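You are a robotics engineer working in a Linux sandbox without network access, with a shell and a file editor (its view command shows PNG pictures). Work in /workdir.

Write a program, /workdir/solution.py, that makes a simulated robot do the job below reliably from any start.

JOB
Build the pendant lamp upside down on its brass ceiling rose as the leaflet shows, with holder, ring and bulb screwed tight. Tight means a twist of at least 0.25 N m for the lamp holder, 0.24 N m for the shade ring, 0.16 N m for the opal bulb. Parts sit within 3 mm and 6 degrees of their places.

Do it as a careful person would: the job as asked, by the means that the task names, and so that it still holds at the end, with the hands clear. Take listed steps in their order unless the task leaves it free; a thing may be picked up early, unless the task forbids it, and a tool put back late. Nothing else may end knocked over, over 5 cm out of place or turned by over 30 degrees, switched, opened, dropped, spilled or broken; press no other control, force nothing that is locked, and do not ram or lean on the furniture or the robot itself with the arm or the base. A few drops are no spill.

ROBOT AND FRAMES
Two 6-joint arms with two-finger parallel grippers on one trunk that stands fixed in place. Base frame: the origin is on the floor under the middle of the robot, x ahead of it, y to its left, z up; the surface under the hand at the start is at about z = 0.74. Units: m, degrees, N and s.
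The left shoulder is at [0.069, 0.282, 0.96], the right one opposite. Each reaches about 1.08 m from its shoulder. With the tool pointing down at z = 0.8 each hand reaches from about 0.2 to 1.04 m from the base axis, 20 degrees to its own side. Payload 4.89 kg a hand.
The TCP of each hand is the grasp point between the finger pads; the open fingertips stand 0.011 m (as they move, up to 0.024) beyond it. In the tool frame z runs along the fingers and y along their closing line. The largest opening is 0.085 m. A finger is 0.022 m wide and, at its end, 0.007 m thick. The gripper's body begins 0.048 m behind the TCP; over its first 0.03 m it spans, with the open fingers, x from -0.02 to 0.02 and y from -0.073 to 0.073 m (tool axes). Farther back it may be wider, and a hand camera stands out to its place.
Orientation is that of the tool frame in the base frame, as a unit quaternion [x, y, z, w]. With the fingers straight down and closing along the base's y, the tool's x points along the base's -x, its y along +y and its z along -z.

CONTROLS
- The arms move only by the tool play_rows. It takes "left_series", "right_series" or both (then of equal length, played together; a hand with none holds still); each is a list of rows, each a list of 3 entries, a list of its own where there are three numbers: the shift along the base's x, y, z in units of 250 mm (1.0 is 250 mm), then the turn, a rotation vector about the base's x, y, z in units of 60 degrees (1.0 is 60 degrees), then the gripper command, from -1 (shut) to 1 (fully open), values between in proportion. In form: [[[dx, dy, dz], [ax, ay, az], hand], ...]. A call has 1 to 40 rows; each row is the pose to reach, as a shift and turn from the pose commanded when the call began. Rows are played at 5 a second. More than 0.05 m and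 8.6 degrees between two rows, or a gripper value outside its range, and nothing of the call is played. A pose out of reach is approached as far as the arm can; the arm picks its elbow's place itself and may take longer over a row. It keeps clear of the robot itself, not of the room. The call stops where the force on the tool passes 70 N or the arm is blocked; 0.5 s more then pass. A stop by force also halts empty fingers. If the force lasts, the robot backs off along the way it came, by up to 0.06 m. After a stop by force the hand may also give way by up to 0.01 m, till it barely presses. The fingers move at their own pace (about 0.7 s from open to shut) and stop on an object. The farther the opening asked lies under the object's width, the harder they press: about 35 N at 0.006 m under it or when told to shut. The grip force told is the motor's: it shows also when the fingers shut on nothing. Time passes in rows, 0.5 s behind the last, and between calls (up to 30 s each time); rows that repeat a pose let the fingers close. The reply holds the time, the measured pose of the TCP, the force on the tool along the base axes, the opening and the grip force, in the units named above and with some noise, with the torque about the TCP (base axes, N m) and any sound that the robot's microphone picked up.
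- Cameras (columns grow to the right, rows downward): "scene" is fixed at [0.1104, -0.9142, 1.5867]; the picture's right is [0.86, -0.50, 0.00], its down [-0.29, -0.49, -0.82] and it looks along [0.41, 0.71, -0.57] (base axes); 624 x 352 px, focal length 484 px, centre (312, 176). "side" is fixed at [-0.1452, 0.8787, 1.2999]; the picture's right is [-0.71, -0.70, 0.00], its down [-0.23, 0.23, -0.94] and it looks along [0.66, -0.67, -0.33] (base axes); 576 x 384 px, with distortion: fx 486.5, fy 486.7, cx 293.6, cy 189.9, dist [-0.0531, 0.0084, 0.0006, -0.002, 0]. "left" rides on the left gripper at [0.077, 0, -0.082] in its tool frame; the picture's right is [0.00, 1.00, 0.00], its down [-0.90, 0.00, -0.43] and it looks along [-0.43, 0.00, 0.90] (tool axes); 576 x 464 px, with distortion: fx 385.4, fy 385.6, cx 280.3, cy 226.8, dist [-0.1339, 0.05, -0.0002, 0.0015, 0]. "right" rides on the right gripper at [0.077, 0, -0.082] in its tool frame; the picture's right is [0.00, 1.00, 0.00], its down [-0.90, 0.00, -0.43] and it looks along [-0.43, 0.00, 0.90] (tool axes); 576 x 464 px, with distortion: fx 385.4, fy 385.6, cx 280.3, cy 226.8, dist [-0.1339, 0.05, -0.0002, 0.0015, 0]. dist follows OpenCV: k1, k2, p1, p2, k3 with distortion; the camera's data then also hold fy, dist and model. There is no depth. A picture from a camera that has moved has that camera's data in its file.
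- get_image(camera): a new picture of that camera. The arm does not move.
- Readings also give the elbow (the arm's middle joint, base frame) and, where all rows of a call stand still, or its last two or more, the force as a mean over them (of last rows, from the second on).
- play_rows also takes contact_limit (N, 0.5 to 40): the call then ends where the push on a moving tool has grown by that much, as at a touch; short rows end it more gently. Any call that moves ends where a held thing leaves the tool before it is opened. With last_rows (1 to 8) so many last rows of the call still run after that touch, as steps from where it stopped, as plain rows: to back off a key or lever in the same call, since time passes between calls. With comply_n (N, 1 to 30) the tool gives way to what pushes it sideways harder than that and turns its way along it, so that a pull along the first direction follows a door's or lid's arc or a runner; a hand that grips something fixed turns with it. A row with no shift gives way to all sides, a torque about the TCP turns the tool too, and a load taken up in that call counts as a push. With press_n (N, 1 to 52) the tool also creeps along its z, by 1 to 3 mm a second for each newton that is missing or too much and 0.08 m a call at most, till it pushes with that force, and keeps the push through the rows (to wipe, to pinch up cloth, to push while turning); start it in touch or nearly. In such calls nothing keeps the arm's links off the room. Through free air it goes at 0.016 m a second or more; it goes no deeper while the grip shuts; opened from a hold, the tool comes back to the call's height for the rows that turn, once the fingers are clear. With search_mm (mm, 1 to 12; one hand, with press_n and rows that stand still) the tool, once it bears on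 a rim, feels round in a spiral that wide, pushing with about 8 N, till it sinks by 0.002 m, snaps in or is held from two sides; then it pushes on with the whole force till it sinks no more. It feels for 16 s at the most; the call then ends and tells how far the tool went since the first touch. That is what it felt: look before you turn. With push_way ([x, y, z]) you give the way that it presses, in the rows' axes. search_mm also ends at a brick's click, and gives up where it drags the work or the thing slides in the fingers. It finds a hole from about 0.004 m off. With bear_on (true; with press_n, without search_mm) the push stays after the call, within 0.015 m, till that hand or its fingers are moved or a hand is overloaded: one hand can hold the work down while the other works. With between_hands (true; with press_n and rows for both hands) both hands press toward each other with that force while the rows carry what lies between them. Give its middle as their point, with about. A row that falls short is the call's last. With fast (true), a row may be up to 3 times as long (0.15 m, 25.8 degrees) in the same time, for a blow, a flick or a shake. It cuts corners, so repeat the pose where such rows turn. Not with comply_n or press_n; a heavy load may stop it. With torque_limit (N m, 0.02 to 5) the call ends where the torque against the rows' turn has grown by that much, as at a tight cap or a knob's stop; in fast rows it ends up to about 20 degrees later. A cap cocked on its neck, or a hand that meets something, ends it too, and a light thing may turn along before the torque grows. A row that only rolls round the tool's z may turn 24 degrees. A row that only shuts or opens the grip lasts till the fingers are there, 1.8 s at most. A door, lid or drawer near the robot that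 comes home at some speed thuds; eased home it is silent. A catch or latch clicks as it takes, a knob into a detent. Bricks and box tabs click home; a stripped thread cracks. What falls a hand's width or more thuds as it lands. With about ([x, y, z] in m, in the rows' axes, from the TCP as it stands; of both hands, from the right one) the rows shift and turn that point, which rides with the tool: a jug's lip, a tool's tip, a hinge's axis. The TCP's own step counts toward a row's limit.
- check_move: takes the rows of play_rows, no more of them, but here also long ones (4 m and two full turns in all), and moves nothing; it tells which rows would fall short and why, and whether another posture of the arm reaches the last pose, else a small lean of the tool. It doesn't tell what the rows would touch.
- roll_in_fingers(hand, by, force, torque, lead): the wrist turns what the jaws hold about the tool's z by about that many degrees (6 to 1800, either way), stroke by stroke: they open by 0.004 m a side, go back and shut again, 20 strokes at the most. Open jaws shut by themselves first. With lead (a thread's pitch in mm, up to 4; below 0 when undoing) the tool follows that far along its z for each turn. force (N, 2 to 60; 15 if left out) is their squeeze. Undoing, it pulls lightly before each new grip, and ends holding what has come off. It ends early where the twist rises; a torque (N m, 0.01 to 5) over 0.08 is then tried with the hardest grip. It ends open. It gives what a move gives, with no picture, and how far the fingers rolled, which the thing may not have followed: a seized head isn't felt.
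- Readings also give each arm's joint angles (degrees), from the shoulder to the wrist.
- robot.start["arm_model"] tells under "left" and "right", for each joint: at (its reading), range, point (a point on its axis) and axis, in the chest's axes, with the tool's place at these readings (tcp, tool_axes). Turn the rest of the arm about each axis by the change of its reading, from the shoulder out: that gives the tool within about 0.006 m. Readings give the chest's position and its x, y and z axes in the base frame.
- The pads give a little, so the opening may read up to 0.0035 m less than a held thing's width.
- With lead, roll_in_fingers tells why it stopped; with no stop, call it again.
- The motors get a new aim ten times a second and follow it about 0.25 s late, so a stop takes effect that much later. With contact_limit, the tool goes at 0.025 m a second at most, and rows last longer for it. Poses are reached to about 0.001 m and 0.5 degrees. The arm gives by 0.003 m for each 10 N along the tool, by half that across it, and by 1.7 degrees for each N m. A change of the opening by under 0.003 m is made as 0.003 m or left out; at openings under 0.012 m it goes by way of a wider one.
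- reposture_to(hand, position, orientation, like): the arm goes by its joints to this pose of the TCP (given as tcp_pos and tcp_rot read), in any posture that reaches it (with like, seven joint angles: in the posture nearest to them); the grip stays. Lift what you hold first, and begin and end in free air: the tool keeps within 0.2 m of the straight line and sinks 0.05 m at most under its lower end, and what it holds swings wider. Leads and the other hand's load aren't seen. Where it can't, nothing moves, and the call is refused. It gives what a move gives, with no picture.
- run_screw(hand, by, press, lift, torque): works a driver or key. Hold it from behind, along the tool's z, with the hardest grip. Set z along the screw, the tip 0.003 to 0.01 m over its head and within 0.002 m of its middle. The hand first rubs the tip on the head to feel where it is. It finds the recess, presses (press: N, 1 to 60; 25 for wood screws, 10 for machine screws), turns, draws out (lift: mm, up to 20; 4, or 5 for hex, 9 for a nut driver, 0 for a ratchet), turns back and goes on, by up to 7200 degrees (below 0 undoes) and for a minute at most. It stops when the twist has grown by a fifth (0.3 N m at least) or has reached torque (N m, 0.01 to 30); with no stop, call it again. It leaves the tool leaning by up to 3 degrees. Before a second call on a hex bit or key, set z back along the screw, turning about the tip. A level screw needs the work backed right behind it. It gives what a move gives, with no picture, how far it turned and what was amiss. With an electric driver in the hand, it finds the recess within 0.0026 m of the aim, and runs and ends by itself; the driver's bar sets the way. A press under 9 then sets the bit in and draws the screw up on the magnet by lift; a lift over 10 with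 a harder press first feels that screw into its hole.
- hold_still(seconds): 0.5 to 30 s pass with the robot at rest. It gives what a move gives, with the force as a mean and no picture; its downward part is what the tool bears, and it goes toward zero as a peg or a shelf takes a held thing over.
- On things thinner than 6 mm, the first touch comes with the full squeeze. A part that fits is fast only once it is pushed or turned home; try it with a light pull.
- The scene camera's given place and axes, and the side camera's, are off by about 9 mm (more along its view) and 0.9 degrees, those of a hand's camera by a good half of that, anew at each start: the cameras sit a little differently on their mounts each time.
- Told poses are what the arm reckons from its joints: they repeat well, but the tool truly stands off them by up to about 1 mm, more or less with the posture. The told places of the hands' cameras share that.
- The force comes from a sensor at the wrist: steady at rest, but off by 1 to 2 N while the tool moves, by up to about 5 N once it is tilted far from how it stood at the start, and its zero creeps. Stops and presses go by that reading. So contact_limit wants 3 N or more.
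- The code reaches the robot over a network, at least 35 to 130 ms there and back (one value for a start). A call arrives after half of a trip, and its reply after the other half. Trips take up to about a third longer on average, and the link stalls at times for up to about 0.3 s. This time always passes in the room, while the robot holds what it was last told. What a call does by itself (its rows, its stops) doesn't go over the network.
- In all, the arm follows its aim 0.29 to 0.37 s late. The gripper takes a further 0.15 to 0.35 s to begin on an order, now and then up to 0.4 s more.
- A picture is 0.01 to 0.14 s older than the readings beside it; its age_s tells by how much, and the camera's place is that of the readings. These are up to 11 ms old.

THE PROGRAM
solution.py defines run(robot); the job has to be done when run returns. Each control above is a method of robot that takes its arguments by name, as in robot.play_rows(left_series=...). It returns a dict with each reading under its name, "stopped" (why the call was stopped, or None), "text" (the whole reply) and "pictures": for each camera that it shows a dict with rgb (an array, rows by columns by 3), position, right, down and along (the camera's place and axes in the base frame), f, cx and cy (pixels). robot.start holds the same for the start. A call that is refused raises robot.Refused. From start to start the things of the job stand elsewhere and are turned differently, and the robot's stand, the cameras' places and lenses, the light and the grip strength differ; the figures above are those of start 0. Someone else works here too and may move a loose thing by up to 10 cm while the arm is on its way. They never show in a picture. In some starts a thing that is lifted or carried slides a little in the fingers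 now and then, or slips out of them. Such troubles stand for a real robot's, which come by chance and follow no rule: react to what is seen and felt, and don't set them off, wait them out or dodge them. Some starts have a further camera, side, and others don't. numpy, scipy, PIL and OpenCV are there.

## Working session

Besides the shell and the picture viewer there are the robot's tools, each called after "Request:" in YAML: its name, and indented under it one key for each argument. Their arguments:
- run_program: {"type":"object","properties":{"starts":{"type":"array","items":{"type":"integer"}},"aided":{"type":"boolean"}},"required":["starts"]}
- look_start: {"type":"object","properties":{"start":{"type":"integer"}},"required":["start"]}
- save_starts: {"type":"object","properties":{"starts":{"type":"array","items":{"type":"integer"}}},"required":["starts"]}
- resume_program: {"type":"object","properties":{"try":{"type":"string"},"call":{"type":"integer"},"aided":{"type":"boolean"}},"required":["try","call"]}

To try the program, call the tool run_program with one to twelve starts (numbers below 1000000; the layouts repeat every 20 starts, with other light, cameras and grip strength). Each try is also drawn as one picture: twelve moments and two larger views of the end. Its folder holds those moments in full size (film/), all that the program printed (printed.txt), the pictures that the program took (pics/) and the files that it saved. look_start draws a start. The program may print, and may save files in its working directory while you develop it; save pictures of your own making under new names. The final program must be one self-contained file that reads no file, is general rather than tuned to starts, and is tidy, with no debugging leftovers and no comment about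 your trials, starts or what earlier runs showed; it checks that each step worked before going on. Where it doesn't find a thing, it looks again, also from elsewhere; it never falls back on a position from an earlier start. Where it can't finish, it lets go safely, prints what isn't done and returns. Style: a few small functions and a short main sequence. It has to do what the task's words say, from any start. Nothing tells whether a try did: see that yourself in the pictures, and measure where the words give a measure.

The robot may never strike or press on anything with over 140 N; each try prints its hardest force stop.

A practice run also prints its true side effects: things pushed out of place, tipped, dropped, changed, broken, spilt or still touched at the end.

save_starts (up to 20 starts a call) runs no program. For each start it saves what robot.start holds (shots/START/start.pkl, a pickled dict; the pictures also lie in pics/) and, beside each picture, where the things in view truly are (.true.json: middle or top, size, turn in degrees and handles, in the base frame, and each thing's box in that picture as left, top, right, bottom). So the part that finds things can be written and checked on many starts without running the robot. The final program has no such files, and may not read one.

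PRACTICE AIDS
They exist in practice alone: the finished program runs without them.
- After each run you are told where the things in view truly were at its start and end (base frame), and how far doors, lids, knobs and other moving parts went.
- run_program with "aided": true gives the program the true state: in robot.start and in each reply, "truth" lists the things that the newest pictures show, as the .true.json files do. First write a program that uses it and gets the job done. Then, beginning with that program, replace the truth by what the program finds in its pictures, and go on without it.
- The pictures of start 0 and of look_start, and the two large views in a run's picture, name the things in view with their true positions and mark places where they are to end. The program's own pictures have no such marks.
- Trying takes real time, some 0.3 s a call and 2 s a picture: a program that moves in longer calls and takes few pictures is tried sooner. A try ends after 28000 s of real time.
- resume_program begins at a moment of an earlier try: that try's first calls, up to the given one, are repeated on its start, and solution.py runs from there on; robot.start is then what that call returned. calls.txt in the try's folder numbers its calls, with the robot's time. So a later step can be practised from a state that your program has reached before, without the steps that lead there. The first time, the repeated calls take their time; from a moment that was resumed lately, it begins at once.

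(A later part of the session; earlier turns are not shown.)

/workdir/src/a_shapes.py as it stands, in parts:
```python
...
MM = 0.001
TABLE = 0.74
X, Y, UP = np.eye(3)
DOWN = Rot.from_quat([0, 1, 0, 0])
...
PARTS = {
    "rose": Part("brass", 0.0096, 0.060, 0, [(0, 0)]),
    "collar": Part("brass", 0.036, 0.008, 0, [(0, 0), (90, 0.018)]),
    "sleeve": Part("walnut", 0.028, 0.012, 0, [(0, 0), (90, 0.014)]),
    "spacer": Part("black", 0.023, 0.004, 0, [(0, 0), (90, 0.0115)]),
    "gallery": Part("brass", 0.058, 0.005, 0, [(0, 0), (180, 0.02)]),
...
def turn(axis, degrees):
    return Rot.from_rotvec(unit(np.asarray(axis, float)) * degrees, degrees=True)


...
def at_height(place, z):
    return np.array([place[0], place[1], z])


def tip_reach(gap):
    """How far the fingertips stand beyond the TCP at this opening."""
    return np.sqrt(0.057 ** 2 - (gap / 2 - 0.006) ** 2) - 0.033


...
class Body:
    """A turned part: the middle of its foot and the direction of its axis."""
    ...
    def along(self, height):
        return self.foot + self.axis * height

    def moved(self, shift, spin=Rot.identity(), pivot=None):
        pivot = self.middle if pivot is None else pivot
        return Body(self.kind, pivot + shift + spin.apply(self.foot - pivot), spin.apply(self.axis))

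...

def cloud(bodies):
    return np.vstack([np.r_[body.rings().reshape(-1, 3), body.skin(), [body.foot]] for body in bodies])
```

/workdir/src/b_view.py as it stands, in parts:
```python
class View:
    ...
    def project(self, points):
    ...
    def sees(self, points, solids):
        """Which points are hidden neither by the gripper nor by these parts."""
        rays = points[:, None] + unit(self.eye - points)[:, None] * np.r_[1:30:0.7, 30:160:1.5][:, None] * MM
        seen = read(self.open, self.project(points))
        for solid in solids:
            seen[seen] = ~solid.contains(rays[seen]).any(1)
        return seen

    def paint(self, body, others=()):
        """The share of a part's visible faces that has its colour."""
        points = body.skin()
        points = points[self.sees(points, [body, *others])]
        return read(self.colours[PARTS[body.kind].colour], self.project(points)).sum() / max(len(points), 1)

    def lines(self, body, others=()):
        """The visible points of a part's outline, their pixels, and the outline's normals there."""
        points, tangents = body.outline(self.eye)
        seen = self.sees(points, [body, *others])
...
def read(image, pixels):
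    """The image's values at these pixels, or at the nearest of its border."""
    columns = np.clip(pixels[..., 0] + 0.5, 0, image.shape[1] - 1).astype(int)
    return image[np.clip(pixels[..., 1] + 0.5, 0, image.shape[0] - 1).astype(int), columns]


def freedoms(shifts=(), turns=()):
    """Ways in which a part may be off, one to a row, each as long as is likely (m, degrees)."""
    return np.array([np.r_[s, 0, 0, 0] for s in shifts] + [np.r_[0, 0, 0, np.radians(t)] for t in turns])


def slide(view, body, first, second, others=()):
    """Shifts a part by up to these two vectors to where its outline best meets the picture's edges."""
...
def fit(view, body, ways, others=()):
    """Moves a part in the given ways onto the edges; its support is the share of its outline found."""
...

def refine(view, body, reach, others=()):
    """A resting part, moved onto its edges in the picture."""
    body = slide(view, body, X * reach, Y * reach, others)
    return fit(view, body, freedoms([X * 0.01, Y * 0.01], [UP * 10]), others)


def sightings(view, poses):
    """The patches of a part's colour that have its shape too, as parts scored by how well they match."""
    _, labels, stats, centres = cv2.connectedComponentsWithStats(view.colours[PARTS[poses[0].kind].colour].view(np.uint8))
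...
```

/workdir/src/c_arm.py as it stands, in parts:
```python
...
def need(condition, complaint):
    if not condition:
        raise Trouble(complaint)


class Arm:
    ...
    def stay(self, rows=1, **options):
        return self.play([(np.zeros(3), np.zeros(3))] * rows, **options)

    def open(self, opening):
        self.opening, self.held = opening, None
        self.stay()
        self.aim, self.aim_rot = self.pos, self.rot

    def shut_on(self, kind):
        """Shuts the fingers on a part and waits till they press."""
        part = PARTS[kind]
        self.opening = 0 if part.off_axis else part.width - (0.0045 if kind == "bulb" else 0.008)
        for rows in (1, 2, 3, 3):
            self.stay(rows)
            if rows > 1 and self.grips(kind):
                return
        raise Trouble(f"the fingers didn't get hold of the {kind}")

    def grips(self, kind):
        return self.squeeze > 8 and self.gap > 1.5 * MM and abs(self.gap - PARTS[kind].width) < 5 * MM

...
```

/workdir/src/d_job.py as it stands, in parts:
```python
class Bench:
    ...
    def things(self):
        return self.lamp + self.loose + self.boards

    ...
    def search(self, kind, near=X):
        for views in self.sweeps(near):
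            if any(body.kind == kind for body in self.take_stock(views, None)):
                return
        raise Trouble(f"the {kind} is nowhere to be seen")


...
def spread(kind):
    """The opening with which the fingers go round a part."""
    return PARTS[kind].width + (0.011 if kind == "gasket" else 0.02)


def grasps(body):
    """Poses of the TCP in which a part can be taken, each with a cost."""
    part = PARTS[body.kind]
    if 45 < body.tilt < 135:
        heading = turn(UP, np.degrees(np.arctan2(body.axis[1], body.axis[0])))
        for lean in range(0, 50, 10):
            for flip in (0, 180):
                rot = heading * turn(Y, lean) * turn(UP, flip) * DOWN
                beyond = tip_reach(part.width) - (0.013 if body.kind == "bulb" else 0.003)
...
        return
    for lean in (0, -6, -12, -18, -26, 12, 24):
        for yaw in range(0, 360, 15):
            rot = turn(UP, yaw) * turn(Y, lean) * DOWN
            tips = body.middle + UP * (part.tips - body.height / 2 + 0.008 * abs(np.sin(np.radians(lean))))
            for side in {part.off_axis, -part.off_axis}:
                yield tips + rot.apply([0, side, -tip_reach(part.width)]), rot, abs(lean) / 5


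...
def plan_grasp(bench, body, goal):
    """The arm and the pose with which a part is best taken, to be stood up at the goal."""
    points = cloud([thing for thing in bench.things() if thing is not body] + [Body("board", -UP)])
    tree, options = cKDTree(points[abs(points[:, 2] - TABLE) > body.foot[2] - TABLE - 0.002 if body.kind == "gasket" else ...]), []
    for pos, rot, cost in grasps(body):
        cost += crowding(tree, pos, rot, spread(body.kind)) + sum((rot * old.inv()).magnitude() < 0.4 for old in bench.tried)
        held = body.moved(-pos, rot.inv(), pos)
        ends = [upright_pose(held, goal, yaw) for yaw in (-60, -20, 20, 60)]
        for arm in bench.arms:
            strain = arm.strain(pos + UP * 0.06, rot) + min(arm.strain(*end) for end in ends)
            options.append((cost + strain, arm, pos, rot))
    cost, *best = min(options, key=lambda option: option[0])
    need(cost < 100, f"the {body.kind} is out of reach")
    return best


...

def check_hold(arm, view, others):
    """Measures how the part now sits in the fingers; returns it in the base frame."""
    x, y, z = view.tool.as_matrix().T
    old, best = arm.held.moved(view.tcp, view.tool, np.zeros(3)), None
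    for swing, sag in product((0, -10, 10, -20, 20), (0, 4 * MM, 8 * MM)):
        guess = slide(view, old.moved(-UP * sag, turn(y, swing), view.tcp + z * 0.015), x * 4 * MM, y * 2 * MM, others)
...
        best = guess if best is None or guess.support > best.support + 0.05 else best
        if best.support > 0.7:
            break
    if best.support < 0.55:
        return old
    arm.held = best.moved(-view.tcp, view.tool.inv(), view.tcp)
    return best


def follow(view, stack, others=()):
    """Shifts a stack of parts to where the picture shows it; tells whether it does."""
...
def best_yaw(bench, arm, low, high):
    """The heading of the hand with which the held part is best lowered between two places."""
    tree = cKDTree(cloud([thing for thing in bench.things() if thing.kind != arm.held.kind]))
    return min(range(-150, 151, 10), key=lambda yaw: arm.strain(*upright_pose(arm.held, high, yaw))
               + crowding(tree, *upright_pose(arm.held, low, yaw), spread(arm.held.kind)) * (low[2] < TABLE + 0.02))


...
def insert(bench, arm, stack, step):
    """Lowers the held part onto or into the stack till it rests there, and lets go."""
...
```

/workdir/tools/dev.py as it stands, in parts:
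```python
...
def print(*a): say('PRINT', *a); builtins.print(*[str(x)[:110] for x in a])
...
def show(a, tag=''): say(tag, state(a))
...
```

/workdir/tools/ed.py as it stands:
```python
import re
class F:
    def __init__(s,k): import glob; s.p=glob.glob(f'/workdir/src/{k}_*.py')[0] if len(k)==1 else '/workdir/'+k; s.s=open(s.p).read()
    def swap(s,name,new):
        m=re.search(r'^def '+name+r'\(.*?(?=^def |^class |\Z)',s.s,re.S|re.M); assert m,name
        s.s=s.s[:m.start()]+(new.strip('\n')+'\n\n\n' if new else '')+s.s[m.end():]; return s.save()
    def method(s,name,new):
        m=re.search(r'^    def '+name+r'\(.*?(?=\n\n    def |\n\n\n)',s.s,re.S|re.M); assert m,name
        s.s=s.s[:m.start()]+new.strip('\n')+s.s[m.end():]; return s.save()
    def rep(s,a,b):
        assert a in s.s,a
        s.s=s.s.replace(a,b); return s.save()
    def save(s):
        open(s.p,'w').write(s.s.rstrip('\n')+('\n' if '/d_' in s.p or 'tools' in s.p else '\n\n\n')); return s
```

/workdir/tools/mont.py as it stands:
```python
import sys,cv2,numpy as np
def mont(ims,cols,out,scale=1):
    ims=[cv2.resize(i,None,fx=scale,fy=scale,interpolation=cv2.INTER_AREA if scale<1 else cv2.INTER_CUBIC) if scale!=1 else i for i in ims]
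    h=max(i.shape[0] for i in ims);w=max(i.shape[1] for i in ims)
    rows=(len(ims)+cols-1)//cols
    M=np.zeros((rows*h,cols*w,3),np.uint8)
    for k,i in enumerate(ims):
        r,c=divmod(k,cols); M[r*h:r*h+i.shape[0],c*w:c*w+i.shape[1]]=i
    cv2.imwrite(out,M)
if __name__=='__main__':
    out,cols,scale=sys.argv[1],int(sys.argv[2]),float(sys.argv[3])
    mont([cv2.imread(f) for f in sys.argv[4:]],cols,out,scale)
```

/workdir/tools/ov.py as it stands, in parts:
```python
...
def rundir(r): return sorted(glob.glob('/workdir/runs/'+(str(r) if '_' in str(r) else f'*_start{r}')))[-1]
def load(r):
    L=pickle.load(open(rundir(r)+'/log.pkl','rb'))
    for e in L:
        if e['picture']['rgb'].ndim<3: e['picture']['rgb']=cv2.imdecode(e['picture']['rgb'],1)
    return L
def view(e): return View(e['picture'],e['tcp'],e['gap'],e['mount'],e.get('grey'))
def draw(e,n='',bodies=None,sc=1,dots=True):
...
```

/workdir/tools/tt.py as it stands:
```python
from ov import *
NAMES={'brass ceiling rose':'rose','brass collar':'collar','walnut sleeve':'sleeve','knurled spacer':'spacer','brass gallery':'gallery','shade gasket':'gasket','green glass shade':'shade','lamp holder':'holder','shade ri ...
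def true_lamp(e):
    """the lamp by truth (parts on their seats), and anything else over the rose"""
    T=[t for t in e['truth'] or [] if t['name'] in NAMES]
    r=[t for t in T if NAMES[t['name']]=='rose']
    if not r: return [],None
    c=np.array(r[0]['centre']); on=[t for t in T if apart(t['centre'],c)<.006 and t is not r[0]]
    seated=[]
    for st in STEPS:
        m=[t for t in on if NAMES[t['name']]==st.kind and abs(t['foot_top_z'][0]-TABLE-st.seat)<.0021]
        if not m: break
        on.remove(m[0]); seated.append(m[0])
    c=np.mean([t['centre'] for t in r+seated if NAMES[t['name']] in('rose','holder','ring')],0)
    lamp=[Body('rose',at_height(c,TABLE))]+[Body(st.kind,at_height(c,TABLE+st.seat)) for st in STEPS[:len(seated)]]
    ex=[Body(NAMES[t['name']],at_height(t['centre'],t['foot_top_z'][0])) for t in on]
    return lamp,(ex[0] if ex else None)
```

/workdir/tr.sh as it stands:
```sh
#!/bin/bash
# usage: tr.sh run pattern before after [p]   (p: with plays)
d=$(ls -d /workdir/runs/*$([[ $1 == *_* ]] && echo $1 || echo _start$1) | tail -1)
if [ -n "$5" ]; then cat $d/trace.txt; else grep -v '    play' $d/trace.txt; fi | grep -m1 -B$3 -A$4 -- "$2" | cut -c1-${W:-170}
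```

```bash
cd /workdir; W=150 ./tr.sh 25 'pick bulb' 0 42 p | grep -v '^[0-9]* *look'; echo;  W=150 ./tr.sh 28 'pick bulb' 0 12 p; grep -A1 'plan <bulb' runs/018_start28/trace.txt | grep plan | cut -c60-170; W=150 ./tr.sh 29 'pick bulb' 0 12 p;
```

```text
131 >> pick bulb
131   plan <bulb [ 600.1 -258.9   12.8] ax [ 0.452 -0.865  0.218] s0.93> right [ 0.6258 -0.3081  0.7703] [-62.  40.  -0.] [  0.539 -40.462]
132     play 79  r [ 565.4 -210.2  884.4] tilt 0.2 F [ 0.4 -0.4 -0.2] T -0.01 gap 80.0 0.1 w 7.0  
135     play 80  r [ 625.4 -307.7  884.9] tilt 39.9 F [-0.8 -0.4 -0.1] T -0.1 gap 68.4 0.0 w -40.4  
136     play 81  r [ 625.5 -307.9  842.1] tilt 40.0 F [-0.6 -0.5 -0.2] T -0.06 gap 68.0 0.1 w -40.2  
136   recognise <bulb [ 600.1 -258.9   12.8] ax [ 0.452 -0.865  0.218] s0.93> <bulb [ 600.  -259.1   12.8] ax [ 0.452 -0.865  0.218] s0.95> 0.77
138     play 83  r [ 625.4 -307.8  821.9] tilt 39.9 F [-0.4 -0.4  0. ] T -0.07 gap 68.0 0.0 w -40.2  
139     play 84  r [ 626.2 -308.5  821.9] tilt 39.9 F [-0.8 -0.2  0.1] T -0.1 gap 68.0 0.1 w -40.2  
140     play 85  r [ 625.3 -307.9  821.9] tilt 39.9 F [-0.6 -0.3 -0.3] T -0.07 gap 68.0 0.1 w -40.3  
140     play 86  r [ 626.1 -308.6  822. ] tilt 39.9 F [-0.7  0.1 -0.2] T -0.07 gap 68.0 0.0 w -40.2  
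145     play 87 conta=4 r [ 626.2 -308.2  770.4] tilt 39.9 F [-0.6 -0.7 -0.2] T -0.09 gap 68.0 0.1 w -40.3  
146     play 88  r [ 626.2 -308.2  770.4] tilt 39.9 F [-0.5 -0.6 -0.1] T -0.09 gap 46.4 5.9 w -40.3  
147     play 89  r [ 626.2 -308.2  770.4] tilt 39.9 F [-0.6 -0.6 -0.1] T -0.09 gap 46.4 5.8 w -40.3  
149     play 90  r [ 626.2 -308.2  770.4] tilt 39.9 F [-0.6 -0.5  0.2] T -0.08 gap 46.4 5.5 w -40.3  
150     play 91  r [ 626.2 -308.2  770.4] tilt 39.9 F [-0.4 -0.5  0.3] T -0.08 gap 46.4 5.4 w -40.3  
150 PRINT Trouble: the fingers didn't get hold of the bulb.
150 >> free_hands
151     play 92  l [ 479.9  479.9 1080.1] tilt 0.1 F [ 0.7 -0.2  0. ] T 0.0 gap 85.2 0.0 w -26.7  
152     play 93  r [ 626.2 -308.3  770.5] tilt 39.9 F [-0.9 -0.6 -0.3] T -0.1 gap 58.8 0.1 w -40.3  
152 >> stand_bulb
152   plan <bulb [ 600.  -259.1   12.8] ax [ 0.452 -0.865  0.218] s0.95> right [ 0.6258 -0.3082  0.7703] [-62.  40.   0.] [  0.539 -40.418]
154     play 94  r [ 625.9 -308.4  841.5] tilt 39.8 F [-0.7 -0.3 -1. ] T -0.08 gap 58.8 0.1 w -40.3  
155     play 95  r [ 625.9 -308.3  841.6] tilt 39.8 F [-0.5 -0.2 -0.9] T -0.07 gap 68.0 0.1 w -40.3  
155   recognise <bulb [ 600.  -259.1   12.8] ax [ 0.452 -0.865  0.218] s0.95> <bulb [ 598.2 -259.5   12.8] ax [ 0.432 -0.875  0.218] s0.95> 0.59
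155   plan <block [ 565.5 -209.6    0. ] s0.97> right [ 0.5655 -0.2096  0.7887] [15.  0.  0.] [0.437 6.448]
157     play 97  r [ 625.3 -308.4  884.8] tilt 39.8 F [-0.5 -0.7 -0.4] T -0.08 gap 68.0 0.0 w -40.3  
160     play 98  r [ 565.1 -210.5  884.4] tilt 0.2 F [ 0.4 -0.5  0.4] T -0.01 gap 80.0 0.0 w 6.6  
161     play 99  r [ 565.4 -209.6  818.3] tilt 0.4 F [0.1 0.  0.3] T -0.02 gap 80.0 0.0 w 6.5  
161   recognise <block [ 565.5 -209.6    0. ] s0.97> <block [ 565.6 -209.8    0. ] s0.97> 0.76
161 >> pick bulb
161   plan <bulb [ 598.2 -259.5   12.8] ax [ 0.432 -0.875  0.218] s0.95> right [ 0.6228 -0.3093  0.7703] [-64.  40.  -0.] [  0.532 -41.354]
162     play 101  r [ 565.  -209.9  884.3] tilt 0.3 F [ 0.3 -0.3  0. ] T -0.03 gap 80.0 0.0 w 6.5  
165     play 102  r [ 622.6 -310.1  884.3] tilt 40.1 F [-0.7 -0.1 -0.7] T -0.08 gap 68.0 0.0 w -41.0  
166     play 103  r [ 622.3 -309.6  841.3] tilt 40.2 F [-0.6 -0.3  0.2] T -0.07 gap 68.0 0.1 w -40.9  
166   recognise <bulb [ 598.2 -259.5   12.8] ax [ 0.432 -0.875  0.218] s0.95> <bulb [ 598.6 -259.5   12.8] ax [ 0.431 -0.875  0.218] s0.93> 0.59
168     play 105  r [ 622.4 -309.5  820.8] tilt 40.2 F [-0.8 -0.4 -0.1] T -0.08 gap 68.0 0.0 w -41.0  
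169     play 106  r [ 623.  -308.6  821. ] tilt 40.1 F [-0.1 -0.7 -0.4] T -0.05 gap 68.0 0.2 w -41.1  
170     play 107  r [ 623.3 -310.   821. ] tilt 40.1 F [-0.5 -0.4 -0.3] T -0.06 gap 68.0 0.1 w -41.0  
170     play 108  r [ 623.  -309.   820.9] tilt 40.1 F [-0.1 -0.7 -0.3] T -0.04 gap 68.0 0.1 w -41.0  

83 >> pick bulb
83   plan <bulb [ 515.5 -140.3   12.8] ax [-0.44  -0.871  0.218] s0.95> right [ 0.4905 -0.1898  0.7703] [-117.   40.    0.] [   0.253 -115.47 ]
84     play 43  r [ 565.4 -210.8  885.2] tilt 0.4 F [0.3 0.1 0.1] T -0.02 gap 80.1 0.1 w 6.3  
86     play 44  r [ 565.3 -210.8  885.4] tilt 0.5 F [0.  0.4 0.2] T -0.02 gap 68.0 0.1 w 0.5  
90     play 45  r [ 491.1 -190.2  885.1] tilt 40.2 F [0.3 0.7 1. ] T -0.01 gap 68.0 0.1 w -115.3  
91     play 46  r [ 491.2 -190.1  842.1] tilt 40.2 F [-0.5  0.6  1.6] T -0.08 gap 68.0 0.2 w -115.1  
91   look 15
91   recognise <bulb [ 515.5 -140.3   12.8] ax [-0.44  -0.871  0.218] s0.95> <bulb [ 515.4 -139.6   12.8] ax [-0.44  -0.871  0.218] s0.90> 0.49
92     play 48  r [ 490.9 -189.5  822.5] tilt 40.2 F [0.  0.5 1.5] T -0.02 gap 68.0 0.1 w -115.2  
93     play 49  r [ 490.9 -189.6  822.4] tilt 40.2 F [0.2 0.5 1.4] T -0.01 gap 68.0 0.2 w -115.2  
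94     play 50  r [ 490.  -188.4  822.4] tilt 40.2 F [0.  0.5 1.3] T -0.03 gap 68.0 0.1 w -115.4  
95     play 51  r [ 491.  -189.4  822.3] tilt 40.2 F [-0.2  0.7  1.2] T -0.06 gap 68.0 0.0 w -115.2  
99     play 52 conta=4 r [ 490.9 -189.5  783.9] tilt 40.3 F [-0.8  0.7  3. ] T -0.07 gap 68.0 0.4 w -115.2 stop 16 (right): the force on the tool chan
.218] s0.91> left [ 0.4905 -0.1899  0.7703] [-117.   40.    0.] [  0.727 -55.172]
.218] s0.95> right [ 0.4905 -0.1898  0.7703] [-117.   40.    0.] [   0.253 -115.47 ]
0.218] s0.90> left [ 0.4903 -0.1891  0.7703] [-117.   40.    0.] [  0.727 -54.948]
0.218] s0.97> right [ 0.4905 -0.1895  0.7703] [-117.   40.    0.] [   0.253 -115.742]
0.218] s0.86> left [ 0.4902 -0.1892  0.7703] [-117.   40.    0.] [  0.727 -54.896]
0.218] s0.94> right [ 0.4905 -0.1899  0.7703] [-117.   40.    0.] [   0.253 -115.755]
0.218] s0.88> left [ 0.4919 -0.1857  0.772 ] [-117.   10.    0.] [  0.655 -69.154]
0.218] s0.78> left [ 0.4925 -0.1861  0.772 ] [-117.   10.    0.] [  0.656 -69.403]
0.218] s0.79> left [ 0.4909 -0.1896  0.7703] [-117.   40.    0.] [  0.727 -55.209]
0.218] s0.96> right [ 0.4907 -0.1898  0.7703] [-117.   40.    0.] [   0.253 -115.639]
107 >> pick bulb
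107   plan <bulb [ 706.1 -145.9   12.8] ax [-0.105 -0.97   0.218] s0.79> right [ 0.7001 -0.2011  0.7703] [-96.  40.   0.] [  0.512 -89.79 ]
108     play 58  r [ 614.5 -209.2  884.9] tilt 0.4 F [-0.7  0.7 -0.2] T -0.01 gap 80.3 0.1 w 7.1  
112     play 59  r [ 699.7 -201.2  885.3] tilt 39.7 F [-1.5 -3.8  0.4] T -0.16 gap 68.3 0.0 w -89.3  
113     play 60  r [ 699.6 -201.1  842. ] tilt 39.7 F [-1.4 -3.5  0.5] T -0.14 gap 68.3 0.2 w -89.6  
113   look 17
113   recognise <bulb [ 706.1 -145.9   12.8] ax [-0.105 -0.97   0.218] s0.79> <bulb [ 706.1 -146.3   12.8] ax [-0.105 -0.97   0.218] s0.72> 0.59
115     play 62  r [ 699.6 -201.   822.3] tilt 39.8 F [-1.  -3.7  0.8] T -0.11 gap 68.3 0.1 w -89.8  
116     play 63  r [ 700.8 -201.6  822.1] tilt 39.7 F [-0.9 -3.9  0.8] T -0.1 gap 68.3 0.0 w -89.8  
116     play 64  r [ 699.6 -201.3  822.2] tilt 39.7 F [-0.9 -3.8  0.6] T -0.09 gap 68.3 0.1 w -89.8  
117     play 65  r [ 699.6 -201.3  822.3] tilt 39.7 F [-1.  -4.1  0.9] T -0.1 gap 68.3 0.0 w -89.8  
122     play 66 conta=4 r [ 700.5 -201.5  773.8] tilt 39.7 F [-0.9 -3.1  0.2] T -0.13 gap 68.3 0.0 w -89.8 stop 18 (right): the force on the tool chan
122 PRINT Trouble: the fingers met something on their way to the bulb.
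```

```bash
cd /workdir && grep 'conta=4' runs/018_start28/trace.txt | cut -c1-130; grep -A6 'get hold of the bulb' runs/018_start25/trace.txt | head -0; grep -B1 'get hold of the bulb' runs/018_start25/trace.txt | grep play | cut -c1-130; W=140 ./tr.sh 25 'pick rose' 0 14 p | tail -7; for r in runs/017_* runs/018_*; do echo $r $(grep -B1 '>> insert' $r/trace.txt | grep play | sed 's/.*  \([lr]\) \[.*gap \([0-9.]*\) \([0-9.]*\) .*/\1\2:\3/'); done; python3 - <<'EOF'
import sys; sys.path.insert(0,'tools')
from ov import *
mont([draw(load(28)[15],'28'),draw(load(29)[17],'29'),draw(load(29)[16],'29')],3,'tmp/a.png')
EOF
```

```text
99     play 52 conta=4 r [ 490.9 -189.5  783.9] tilt 40.3 F [-0.8  0.7  3. ] T -0.07 gap 68.0 0.4 w -115.2 stop 16 (right): the fo
137     play 73 conta=4 r [ 490.6 -189.7  783.9] tilt 40.2 F [0.2 0.6 0.9] T -0.03 gap 68.4 0.2 w -115.5 stop 15 (right): the forc
177     play 96 conta=4 r [ 489.8 -188.8  784. ] tilt 39.8 F [0.3 0.8 1.1] T -0.02 gap 68.4 0.0 w -115.7 stop 15 (right): the forc
219     play 119 conta=4 l [ 492.  -186.3  781.5] tilt 10.1 F [-0.9 -0.7  0.5] T -0.04 gap 68.4 0.1 w -69.5 stop 16 (left): the fo
250     play 139 conta=4 r [ 490.1 -188.9  783.7] tilt 40.1 F [-0.2  0.6  1.8] T -0.05 gap 68.4 0.0 w -115.5 stop 16 (right): the 
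150     play 91  r [ 626.2 -308.2  770.4] tilt 39.9 F [-0.4 -0.5  0.3] T -0.08 gap 46.4 5.4 w -40.3  
184     play 113  r [ 623.2 -309.2  769.7] tilt 40.1 F [-0.7 -0.6  0.4] T -0.09 gap 46.8 4.5 w -41.0  
214     play 135  r [ 626.4 -306.2  770.8] tilt 39.8 F [-0.2 -0.4  0.1] T -0.05 gap 46.4 5.5 w -39.7  
249     play 157  r [ 622.5 -308.6  770.2] tilt 40.1 F [-0.5 -0.9  0.5] T -0.08 gap 46.8 5.2 w -41.0  
281     play 177  r [ 627.6 -301.   771.5] tilt 10.1 F [ 0.3 -0.3  0.2] T -0.01 gap 45.2 3.3 w -53.6  
62     play 37  r [526.6 -72.2 874.7] tilt 0.1 F [ 0.  -0.1  0.4] T -0.01 gap 29.2 0.0 w 6.8  
66     play 38 conta=4 r [526.2 -72.7 824. ] tilt 0.1 F [ 0.4 -0.1  0.2] T -0.01 gap 29.2 0.1 w 6.9  
67     play 39  r [526.8 -72.  824. ] tilt 0.1 F [0.9 0.3 0.6] T 0.02 gap 9.6 22.1 w 6.8  
68     play 40  r [526.8 -72.1 824. ] tilt 0.1 F [1.3 0.3 0.4] T -0.03 gap 9.6 21.6 w 6.8  
70     play 41  r [526.6 -73.1 894.9] tilt 0.1 F [ 0.3 -0.5  0.2] T -0.02 gap 0.0 17.0 w 6.9 stop 6 (right): the held thing left the tool; t
70 PRINT Trouble: the right arm stopped in row 6 (right hand): the held thing left the tool; the commanded pose is now the measured one.
70 >> free_hands
runs/017_start20 r46.7:20.5 r35.2:33.5 l27.2:33.8 l21.3:33.6 l56.0:34.2 l38.8:33.8 l9.1:35.0 r5.1:33.0 l9.7:34.9 l51.1:34.0 r46.7:20.5
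runs/017_start21 r46.0:20.0 l36.0:26.3 l26.0:20.5 l22.8:26.1 l56.4:20.4 l37.6:20.4 l10.0:34.0 r3.2:30.2 l10.0:33.8 r51.6:20.2 r46.0:18.0
runs/017_start22 l46.7:18.4 l35.7:31.3 l25.8:23.2 l22.4:31.3 l21.3:24.0 l57.8:31.2 r38.0:27.7 l9.9:39.7 r3.4:36.6 r4.9:37.5 l9.9:40.0 r51.3:27.2 r45.2:18.0
runs/017_start23 r45.2:18.1 l33.1:19.6 l26.1:17.7 l21.2:19.4 l21.2:19.0 l57.1:24.1 l38.9:24.2 l9.6:24.8 r5.2:23.4
runs/018_start24 r45.2:18.2 r36.0:32.1 l26.1:24.0 l22.4:24.6 l58.1:29.9 l38.3:24.5 l9.9:40.6 r5.9:40.0 r5.6:39.9 l9.9:41.0 l52.1:31.3 l46.5:18.0
runs/018_start25
runs/018_start26 r46.8:18.5 l35.5:21.6 l26.0:17.2 l22.8:25.0 l58.0:22.5 l37.9:18.7 l9.2:31.9 l5.3:30.1 l10.0:32.0 r51.2:18.6
runs/018_start27 r45.2:17.5 l34.4:16.3 r28.0:21.6 l22.8:22.0 l56.8:17.0 l38.8:19.0 l9.9:27.9 r3.2:24.1 l9.9:28.0 r50.4:16.2 r45.2:17.2
runs/018_start28
runs/018_start29 r45.2:16.6 l34.7:34.4 l26.1:26.1 l22.6:34.3 l58.1:42.5 l37.4:34.5 l9.7:44.1 r5.5:42.5 l10.1:44.2 l51.5:34.3 l46.4:20.8
```

View /workdir/tmp/a.png

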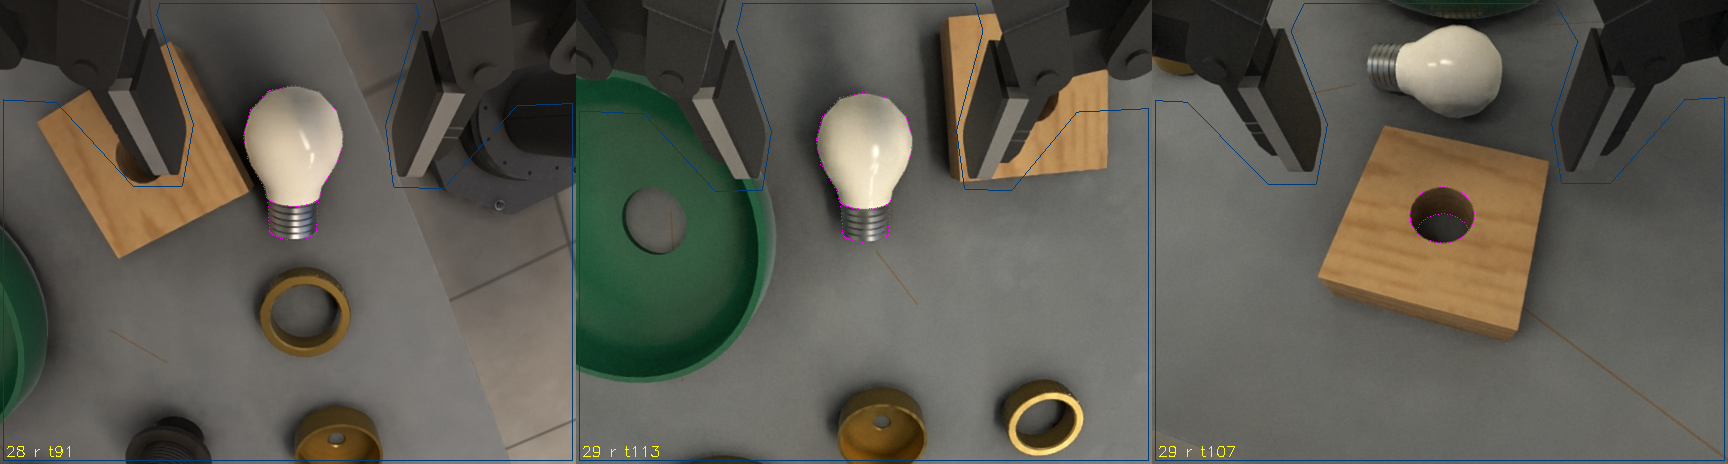

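```bash
cd /workdir && grep -v '    play' runs/018_start26/trace.txt | grep -E 'measure|PRINT|tighten' | sed -n 5,75p | awk '{printf "%s ", $0; if (NR%2==0) print ""}' | sed 's/measure//g; s/  */ /g' | cut -c1-170; W=135 ./tr.sh 26 'screw holder' 0 62 p | grep -E 'press|measure'
```

```text
290 <holder [626.8 155.4 92.1] s0.80> 0.59 321 <holder [626.6 155.6 91. ] s0.81> 0.52 
355 <holder [626.9 155.6 90.1] s0.82> 0.52 388 <holder [627. 155.6 89.2] s0.81> 0.52 
418 <holder [626. 155.3 88.3] s0.81> 0.5 441 <holder [625.4 155. 88. ] s0.69> 0.76 
441 >> tighten left 467 <holder [625.5 154.6 88.7] s0.71> 0.74 
467 >> tighten left 492 <holder [626.2 154.7 88.5] s0.71> 0.75 
492 >> tighten left 516 <holder [625.5 155. 88.1] s0.74> 0.72 
516 >> tighten left 538 <holder [625.4 154.8 88.3] s0.72> 0.75 
538 >> tighten left 565 <holder [624.9 155.6 88.1] s0.73> 0.75 
565 >> tighten left 588 <holder [625.2 156. 88.1] s0.72> 0.75 
588 >> tighten left 614 <holder [625.3 155.8 88.2] s0.69> 0.72 
614 >> tighten left 639 <holder [625.3 156. 88. ] s0.71> 0.72 
639 >> tighten left 661 PRINT Trouble: the holder doesn't get tight. 
667 <holder [626.3 156. 87.6] s0.71> 0.76 673 <holder [625.5 155.7 87.8] s0.81> 0.47 
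692 <holder [624.8 156.5 87.8] s0.70> 0.76 692 >> tighten left 
718 <holder [625.1 156.7 88.4] s0.72> 0.74 718 >> tighten left 
744 <holder [625.3 157.2 87.7] s0.74> 0.75 744 >> tighten left 
770 <holder [625.5 157.2 87.8] s0.72> 0.75 770 >> tighten left 
794 <holder [625.7 157.6 87.9] s0.74> 0.75 794 >> tighten left 
823 <holder [625.7 158.3 87.8] s0.74> 0.76 823 >> tighten left 
850 <holder [625.8 159.2 87.8] s0.72> 0.74 850 >> tighten left 
876 <holder [625.4 159.8 87.6] s0.74> 0.75 876 >> tighten left 
902 <holder [625.2 159.8 87.8] s0.72> 0.75 902 >> tighten left 
926 <holder [625.3 160. 87.6] s0.72> 0.77 926 >> tighten left 
951 <holder [625.3 160.5 87.5] s0.73> 0.77 951 >> tighten left 
975 <holder [628.1 153.1 87.6] s0.73> 0.71 1005 <gasket [627.6 154.2 114.1] s0.80> 0.34 
1041 <shade [627.1 154. 117.3] ax [0. 0.001 1. ] s0.98> 1.0 1077 None None 
1080 None None 1083 None None 
1107 None None 1109 None None 
1112 None None 1112 PRINT Trouble: the gasket isn't on its seat. 
1118 <gasket [627.2 153.7 122. ] s0.89> 0.28 1120 None None 
1123 None None 1125 None None 
1146 None None 1149 None None 
1152 None None 1152 PRINT Trouble: the gasket isn't on its seat. 
1158 None None 1161 <gasket [627.4 153.9 121.9] s0.81> 0.28 
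1164 <gasket [627.1 153.8 121.9] s0.86> 0.31 1215 <ring [628. 152.9 135.4] s0.71> 0.79 
1245 <ring [628.3 152.8 133.3] s0.74> 0.78 
290   measure <holder [626.8 155.4  92.1] s0.80> 0.59
310     play 192 press=5,torqu=0.1 l [626.7 155.4 884.5] tilt 0.2 F [-2.2 -2.6  4.6] T 0.06 gap 38.4 18.9 w -159.8  
321   measure <holder [626.6 155.6  91. ] s0.81> 0.52
344     play 207 press=5,torqu=0.1 l [627.  155.5 883.5] tilt 0.0 F [-1.3 -0.2  5.1] T 0.04 gap 38.4 18.5 w -159.7  
355   measure <holder [626.9 155.6  90.1] s0.82> 0.52
378     play 222 press=5,torqu=0.1 l [628.  155.7 882.7] tilt 0.1 F [-0.5 -0.6  4.4] T 0.04 gap 38.9 19.1 w -160.0  
388   measure <holder [627.  155.6  89.2] s0.81> 0.52
```

```bash
cd /workdir && W=150 ./tr.sh 24 'insert right shade' 3 26 | grep -v follow
```

```text
515   plan <shade [ 808.7 -166.8   -1.7] ax [0.049 0.018 0.999] s0.84> right [ 0.8099 -0.2437  0.7921] [0. 0. 0.] [ 0.663 -3.287]
525   look 46
525   recognise <shade [ 808.7 -166.8   -1.7] ax [0.049 0.018 0.999] s0.84> <shade [ 809.2 -166.8   -1.1] ax [ 0.    -0.002  1.   ] s0.87> 0.97
536 >> insert right shade
541   look 47
541   hold <shade [772.9  73.9 159.7] ax [0.008 0.003 1.   ] s0.00> <shade [   0.7   76.9 -686.4] ax [-0.04   0.014 -0.999] s0.00>
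543   look 48
543   hold <shade [772.8  73.8 159.7] ax [0.008 0.003 1.   ] s0.00> <shade [   0.7   76.9 -686.4] ax [-0.04   0.014 -0.999] s0.00>
546   look 49
546   hold <shade [772.8  73.8 159.7] ax [0.008 0.003 1.   ] s0.00> <shade [   0.7   76.9 -686.4] ax [-0.04   0.014 -0.999] s0.00>
548   look 50
548   hold <shade [772.8  73.8 159.7] ax [0.008 0.003 1.   ] s0.00> <shade [   0.7   76.9 -686.4] ax [-0.04   0.014 -0.999] s0.00>
550   look 51
550   hold <shade [772.8  73.8 159.7] ax [0.008 0.003 1.   ] s0.00> <shade [   0.7   76.9 -686.4] ax [-0.04   0.014 -0.999] s0.00>
550 PRINT Trouble: the shade can't be lined up.
550 >> free_hands
552 >> set_down right
562 >> fit_part shade
572   look 52
572   measure None None
575   look 53
575   measure None None
578   look 54
```

```bash
cd /workdir && cat > tools/tw.py <<'EOF'
import sys,re,glob
from ov import rundir
for r in sys.argv[1:]:
    out=None;kind='';n={}
    for l in open(rundir(r)+'/trace.txt'):
        if '>> screw' in l: kind=l.split()[-1]
        if '>> tighten' in l: out=[];g=None; continue
        if out is None: continue
        m=re.search(r'F \[(.*?)\] T (\S+) gap (\S+) (\S+) w',l)
        if 'press' in l and m: out.append(round(100*float(m[2]))); g=m[4]; f=m[1].split()[2]
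        elif out:
            n[kind]=n.get(kind,0)+1
            if n[kind]<3: print(r,kind,'grip',g,'F',f,*out)
            out=None
EOF
cd tools; python3 tw.py 26 24 27 29 20 21 22 23
```

```text
26 holder grip 17.3 F 13.6 15 13 18 14 15 24 19
26 holder grip 19.7 F 12.6 29 25 34 33 33 31 17 11
26 ring grip 18.1 F 9.7 2 -4 7 16 25
26 ring grip 16.6 F 6.3 19 15 7 0
24 holder grip 27.7 F 15.4 30 34 32 36 38 23 25 45
24 ring grip 23.8 F 11.4 23 27 34 36 38 33 24 -5
24 ring grip 24.0 F 11.6 0 24 35 37 42
24 bulb grip 18.2 F 10.7 18 22 25 29
27 holder grip 18.3 F 12.2 18 16 21 26 30 33 38 40 36 28
27 holder grip 17.5 F 11.8 30 25 34 33 36 36 36 30 22
27 ring grip 18.7 F 8.8 11 20 20 22 20 17
27 ring grip 15.9 F 10. 3 25 34 35 31 21
27 bulb grip 18.0 F 9.1 18 22 25
29 holder grip 34.6 F 14.5 15 16 19 25 29 36 42
29 ring grip 25.5 F 13.5 19 -2 27 28 29 36 42
29 bulb grip 19.4 F 11.4 18 22 26 13 28
20 holder grip 33.8 F 13.6 31 34 32 37 35 38 43
20 ring grip 34.7 F 12.5 17 24 30 34 38 40
21 holder grip 19.0 F 15. 19 23 28 31 15 27 18 32 32 34
21 holder grip 20.2 F 13.3 28 24 30 35 37 33 41
21 ring grip 24.0 F 11. 25 27 32 31 30 28 30 31
21 ring grip 20.2 F 8.2 31 26 27 17 11
22 holder grip 31.3 F 13.9 13 14 17 23 20 35 39
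22 ring grip 23.5 F 10.9 20 22 27 33 34 35
23 holder grip 23.0 F 16.5 16 19 24 30 36 34 34 36 36 47
```

```bash
cd /workdir/tools && cat > t5.py <<'EOF'
from tt import *
np.set_printoptions(suppress=True,precision=3,linewidth=200)
e=load(24)[47]; v=view(e); lamp,ex=true_lamp(e); print([t for t in e['truth'] if 'green' in t['name']])
b=Body(*e['bodies'][0][:3]); x,y,z=v.tool.as_matrix().T
rng=np.random.default_rng(0); R=[]
for i in range(30):
    g=b.moved(rng.normal(size=3)*.002,Rot.from_rotvec(rng.normal(size=3)*.03)); g=slide(v,g,x*.004,y*.002,lamp); R.append(fit(v,g,freedoms([x*3*MM,y*2*MM,z*2*MM],[y*3,x]),lamp))
R.sort(key=lambda b:-b.support); print(np.array([r.support for r in R]),R[0].foot-b.foot,R[0].axis)
L=load(26); i=[k for k,e2 in enumerate(L) if abs(e2['t']-1077)<1.5][0]
mont([draw(e,'24',[b]),draw(e,'24',[R[0]]),draw(L[i],'26',[])],3,'../tmp/a.png')
EOF
python3 t5.py
```

```text
[{'name': 'green glass shade', 'centre': [0.776, 0.073, 0.924], 'size': [0.16, 0.16, 0.048], 'yaw': 93.0, 'tilt': 2, 'foot_top_z': [0.897, 0.951]}]
[0.847 0.841 0.839 0.836 0.834 0.833 0.832 0.831 0.828 0.58  0.566 0.565 0.563 0.554 0.547 0.535 0.527 0.526 0.524 0.522 0.514 0.512 0.503 0.481 0.479 0.458 0.454 0.429 0.414 0.408] [ 0.004  0.001 -0.   ] [-0.029 -0.008  1.   ]
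```

View /workdir/tmp/a.png

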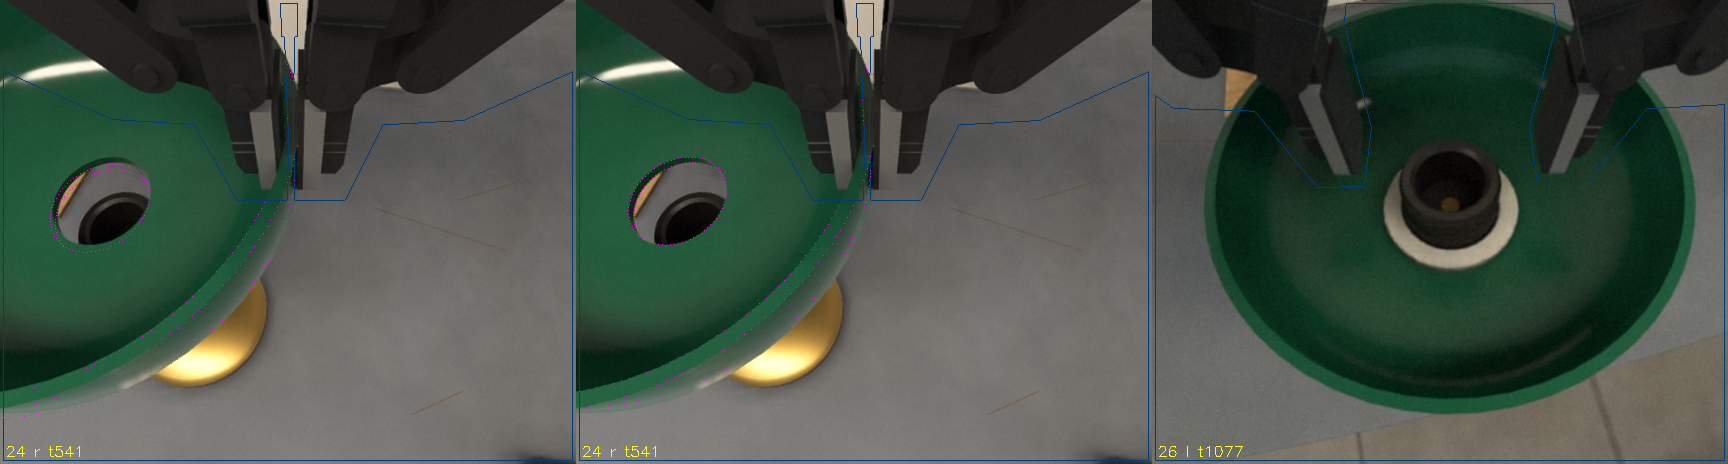

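```bash
cd /workdir && python3 - <<'EOF'
import sys; sys.path.insert(0,'tools')
from ed import F
a,b,c,d=map(F,'abcd')
b.method('paint','''
    def paint(self, body, others=()):
        """The share of a part's visible faces that has its colour."""
        skin = body.skin()
        pixels = self.project(skin)
        areas = abs(np.linalg.det(np.stack([pixels - self.project(body.rings()), pixels - np.roll(pixels, 1, 1)], -1)))
        areas *= self.sees(skin.reshape(-1, 3), [body, *others]).reshape(areas.shape)
        return (areas * read(self.colours[PARTS[body.kind].colour], pixels)).sum() / max(areas.sum(), 1)
''')
a.method('skin','''
    def skin(self, count=24):
        """Points round the middle of every face."""
        rings = self.rings(count)
        return (rings + np.roll(rings, 1, 0)) / 2
''')
a.swap('cloud','''
def cloud(bodies):
    return np.vstack([points.reshape(-1, 3) for body in bodies for points in (body.rings(64), body.skin(64), body.foot)])
''')
b.swap('refine','''
def refine(view, body, reach, others=()):
    """A resting part, moved onto its edges in the picture."""
    new = fit(view, slide(view, body, X * reach, Y * reach, others), freedoms([X * 0.01, Y * 0.01], [UP * 10]), others)
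    level = Body(body.kind, at_height(new.foot, body.foot[2]), body.axis if body.kind == "shade" else new.axis)
    level.support, level.view = new.support, view
    return level
''')
d.swap('check_hold','''
def check_hold(arm, view, others):
    """Measures how the part now sits in the fingers; returns it in the base frame, without support if it doesn't show."""
    x, y, z = view.tool.as_matrix().T
    old = best = arm.held.moved(view.tcp, view.tool, np.zeros(3))
    slips = np.random.default_rng(0).normal(size=(50, 3)) * np.linspace(0, 1, 50)[:, None] * [7 * MM, 15, 5]
    for sag, swing, twist in slips:
        guess = old.moved(-UP * abs(sag), turn(y, swing) * turn(z, twist), view.tcp + z * 0.015)
        guess = slide(view, guess, x * 4 * MM, y * 2 * MM, others)
        guess = fit(view, guess, freedoms([x * 3 * MM, y * 2 * MM, z * 2 * MM], [y * 3, x]), others)
        if guess.support > max(best.support + 0.04, 0.58):
            best = guess
        if best.support > 0.7:
            break
    arm.held = best.moved(-view.tcp, view.tool.inv(), view.tcp)
    return best
''')
c.method('shut_on','''
    def shut_on(self, kind):
        """Shuts the fingers on a part, on the bulb no harder than need be, and waits till they press."""
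        for opening in PARTS[kind].width - np.array([4.5, 7.6, 10.7]) * MM if kind == "bulb" else (0, 0):
            self.opening = opening
            self.stay()
            self.stay(3)
            if self.squeeze > 13:
                break
        need(self.grips(kind), f"the fingers didn't get hold of the {kind}")
''')
c.swap('crowding','''
def obstacles(bodies, floor=0):
    """A search tree of points on these parts and in the space under them, down to a floor."""
    points = cloud(bodies)
    points = np.vstack([points - UP * drop for drop in np.arange(0, 0.17, 0.006)])
    points = np.r_[points[points[:, 2] > max(floor, TABLE)], [-UP]]
    return cKDTree(np.unique(np.round(points / (2 * MM)), axis=0) * 2 * MM)


def crowding(tree, pos, rot, gap):
    """How near the hand, as a set of balls, comes to the table and to the points in this tree."""
    pad, tip = gap / 2, tip_reach(gap)
    finger = [(x, pad + 0.004, tip - z, 0.0045 + z / 12) for x in (-0.007, 0.007) for z in (0.004, 0.014, 0.026)]
    finger += [(0, pad + 0.02, tip - 0.058, 0.019), (0, 0.054, -0.072, 0.019)]
    trunk = [(0, 0, -0.07, 0.022), (0.082, 0, -0.098, 0.022), (-0.045, 0, -0.1, 0.022)]
    balls = np.r_[finger, np.multiply(finger, [1, -1, 1, 1]), trunk, [(0, 0, z, 0.042) for z in (-0.13, -0.165, -0.2, -0.242)]]
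    centres, radii = pos + rot.apply(balls[:, :3]), balls[:, 3]
    room = min((tree.query(centres)[0] - radii).min(), (centres[:, 2] - radii)[radii > 0.01].min() - TABLE)
    return 100 * max(0.02 - room, 0) + 2000 * max(0.003 - room, 0)
''')
d.rep('''    points = cloud([thing for thing in bench.things() if thing is not body] + [Body("board", -UP)])
    tree, options = cKDTree(points[abs(points[:, 2] - TABLE) > body.foot[2] - TABLE - 0.002 if body.kind == "gasket" else ...]), []
''','''    floor = body.foot[2] if body.kind == "gasket" else TABLE
    tree, options = obstacles([thing for thing in bench.things() if thing is not body], floor), []
''')
d.rep('cKDTree(cloud([thing for thing in bench.things() if thing.kind != arm.held.kind]))','obstacles(bench.things())')
d.rep('(0.011 if kind == "gasket" else 0.02)','{"gasket": 0.011, "bulb": 0.012}.get(kind, 0.016)')
d.rep('''        heading = turn(UP, np.degrees(np.arctan2(body.axis[1], body.axis[0])))
        for lean in range(0, 50, 10):
            for flip in (0, 180):
                rot = heading * turn(Y, lean) * turn(UP, flip) * DOWN
                beyond = tip_reach(part.width) - (0.013 if body.kind == "bulb" else 0.003)
                yield body.along(min(part.tips + 0.0165, body.height - 0.002)) - rot.apply(UP) * beyond, rot, (40 - lean) / 8 + 6 * (bool(flip) == (body.kind == "bulb"))
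''','''        heading, round_head = np.degrees(np.arctan2(body.axis[1], body.axis[0])), body.kind == "bulb"
        centre = body.along(0.0515 if round_head else body.height / 2)
        for lean, flip, skew in product(range(0, 50, 10), (0, 180), range(-36, 37, 12) if round_head else [0]):
            rot = turn(UP, heading + skew) * turn(Y, lean) * turn(UP, flip) * DOWN
            beyond = tip_reach(part.width) - (0.013 if round_head else 0.003)
            yield centre - rot.apply(UP) * beyond, rot, (40 - lean + abs(skew)) / 8 + 6 * (bool(flip) == round_head)
''')
EOF
cat tools/data.py tools/t1.py | head -40; ls shots | head -30 | tr '\n' ' '
```

```text
import glob,pickle,sys,numpy as np,cv2
from mont import mont
def log(s): return pickle.load(open(sorted(glob.glob(f'/workdir/runs/01[34]_start{s}/log.pkl'))[-1],'rb'))
NAMES={'brass ceiling rose':'rose','brass collar':'collar','walnut sleeve':'sleeve','knurled spacer':'spacer','brass gallery':'gallery','lamp holder':'holder','shade ring':'ring','shade gasket':'gasket','green glass shade':'shade','opal bulb':'bulb','bulb holder':'block'}
def img(e): return e['picture']['rgb'][::-1,::-1,::-1].copy()
from data import *
from ov import *
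import time
np.set_printoptions(suppress=True,precision=1,linewidth=200)
for s in map(int,sys.argv[1:]):
    L=log(s); t0=time.time()
    for side in ('left','right'):
        E=[e for e in L if e['side']==side]; grey=view(E[1]).grey
        V=[View(e['picture'],e['tcp'],e['gap'],np.zeros(6),grey) for e in E[:9]]
        for v,e in zip(V,E): v.e=e
        m=calibrate(V[:6]); V=[View(e['picture'],e['tcp'],e['gap'],m,grey) for e in E[:9]]
        for v,e in zip(V,E): v.e=e
        G=landmarks(V[:3],PARTS); out=[]
        for g in G:
            b=g[0]; ok=any(NAMES.get(t['name'])==b.kind and apart(t['centre'],b.middle)<.025 for e in L for t in e['truth'])
            out.append(f"{'' if ok else 'FALSE-'}{b.kind[:3]}{len(g)}:{b.score:.2f}"+''.join('!' for q in g if q.tilt>5 and q.kind!='bulb'))
        cal=[[b for b in g if b.tilt<1 and b.score>.5] for g in G if g[0].kind!='gasket']
        val=[]
        for v in V[6:]:
            v.set_mount(m); k=v.e['tag'].split()[1]; t=[t for t in v.e['truth'] if NAMES.get(t['name'])==k][0]; b=refine(v,Body(k,at_height(t['centre'],TABLE)),.004); val.append((b.foot[:2]-t['centre'][:2])/MM)
        val=np.array(val)
        print(s,side[0],' '.join(out)); print('    ',m/MM,calibrate.info[1],f'res {calibrate.info[0]:.2f} off',val.mean(0),'spread',np.linalg.norm(val-val.mean(0),axis=1).max().round(2),f'{time.time()-t0:.0f}s')
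0 1 10 11 12 13 14 15 16 17 18 19 2 3 4 5 6 7 8 9 
```

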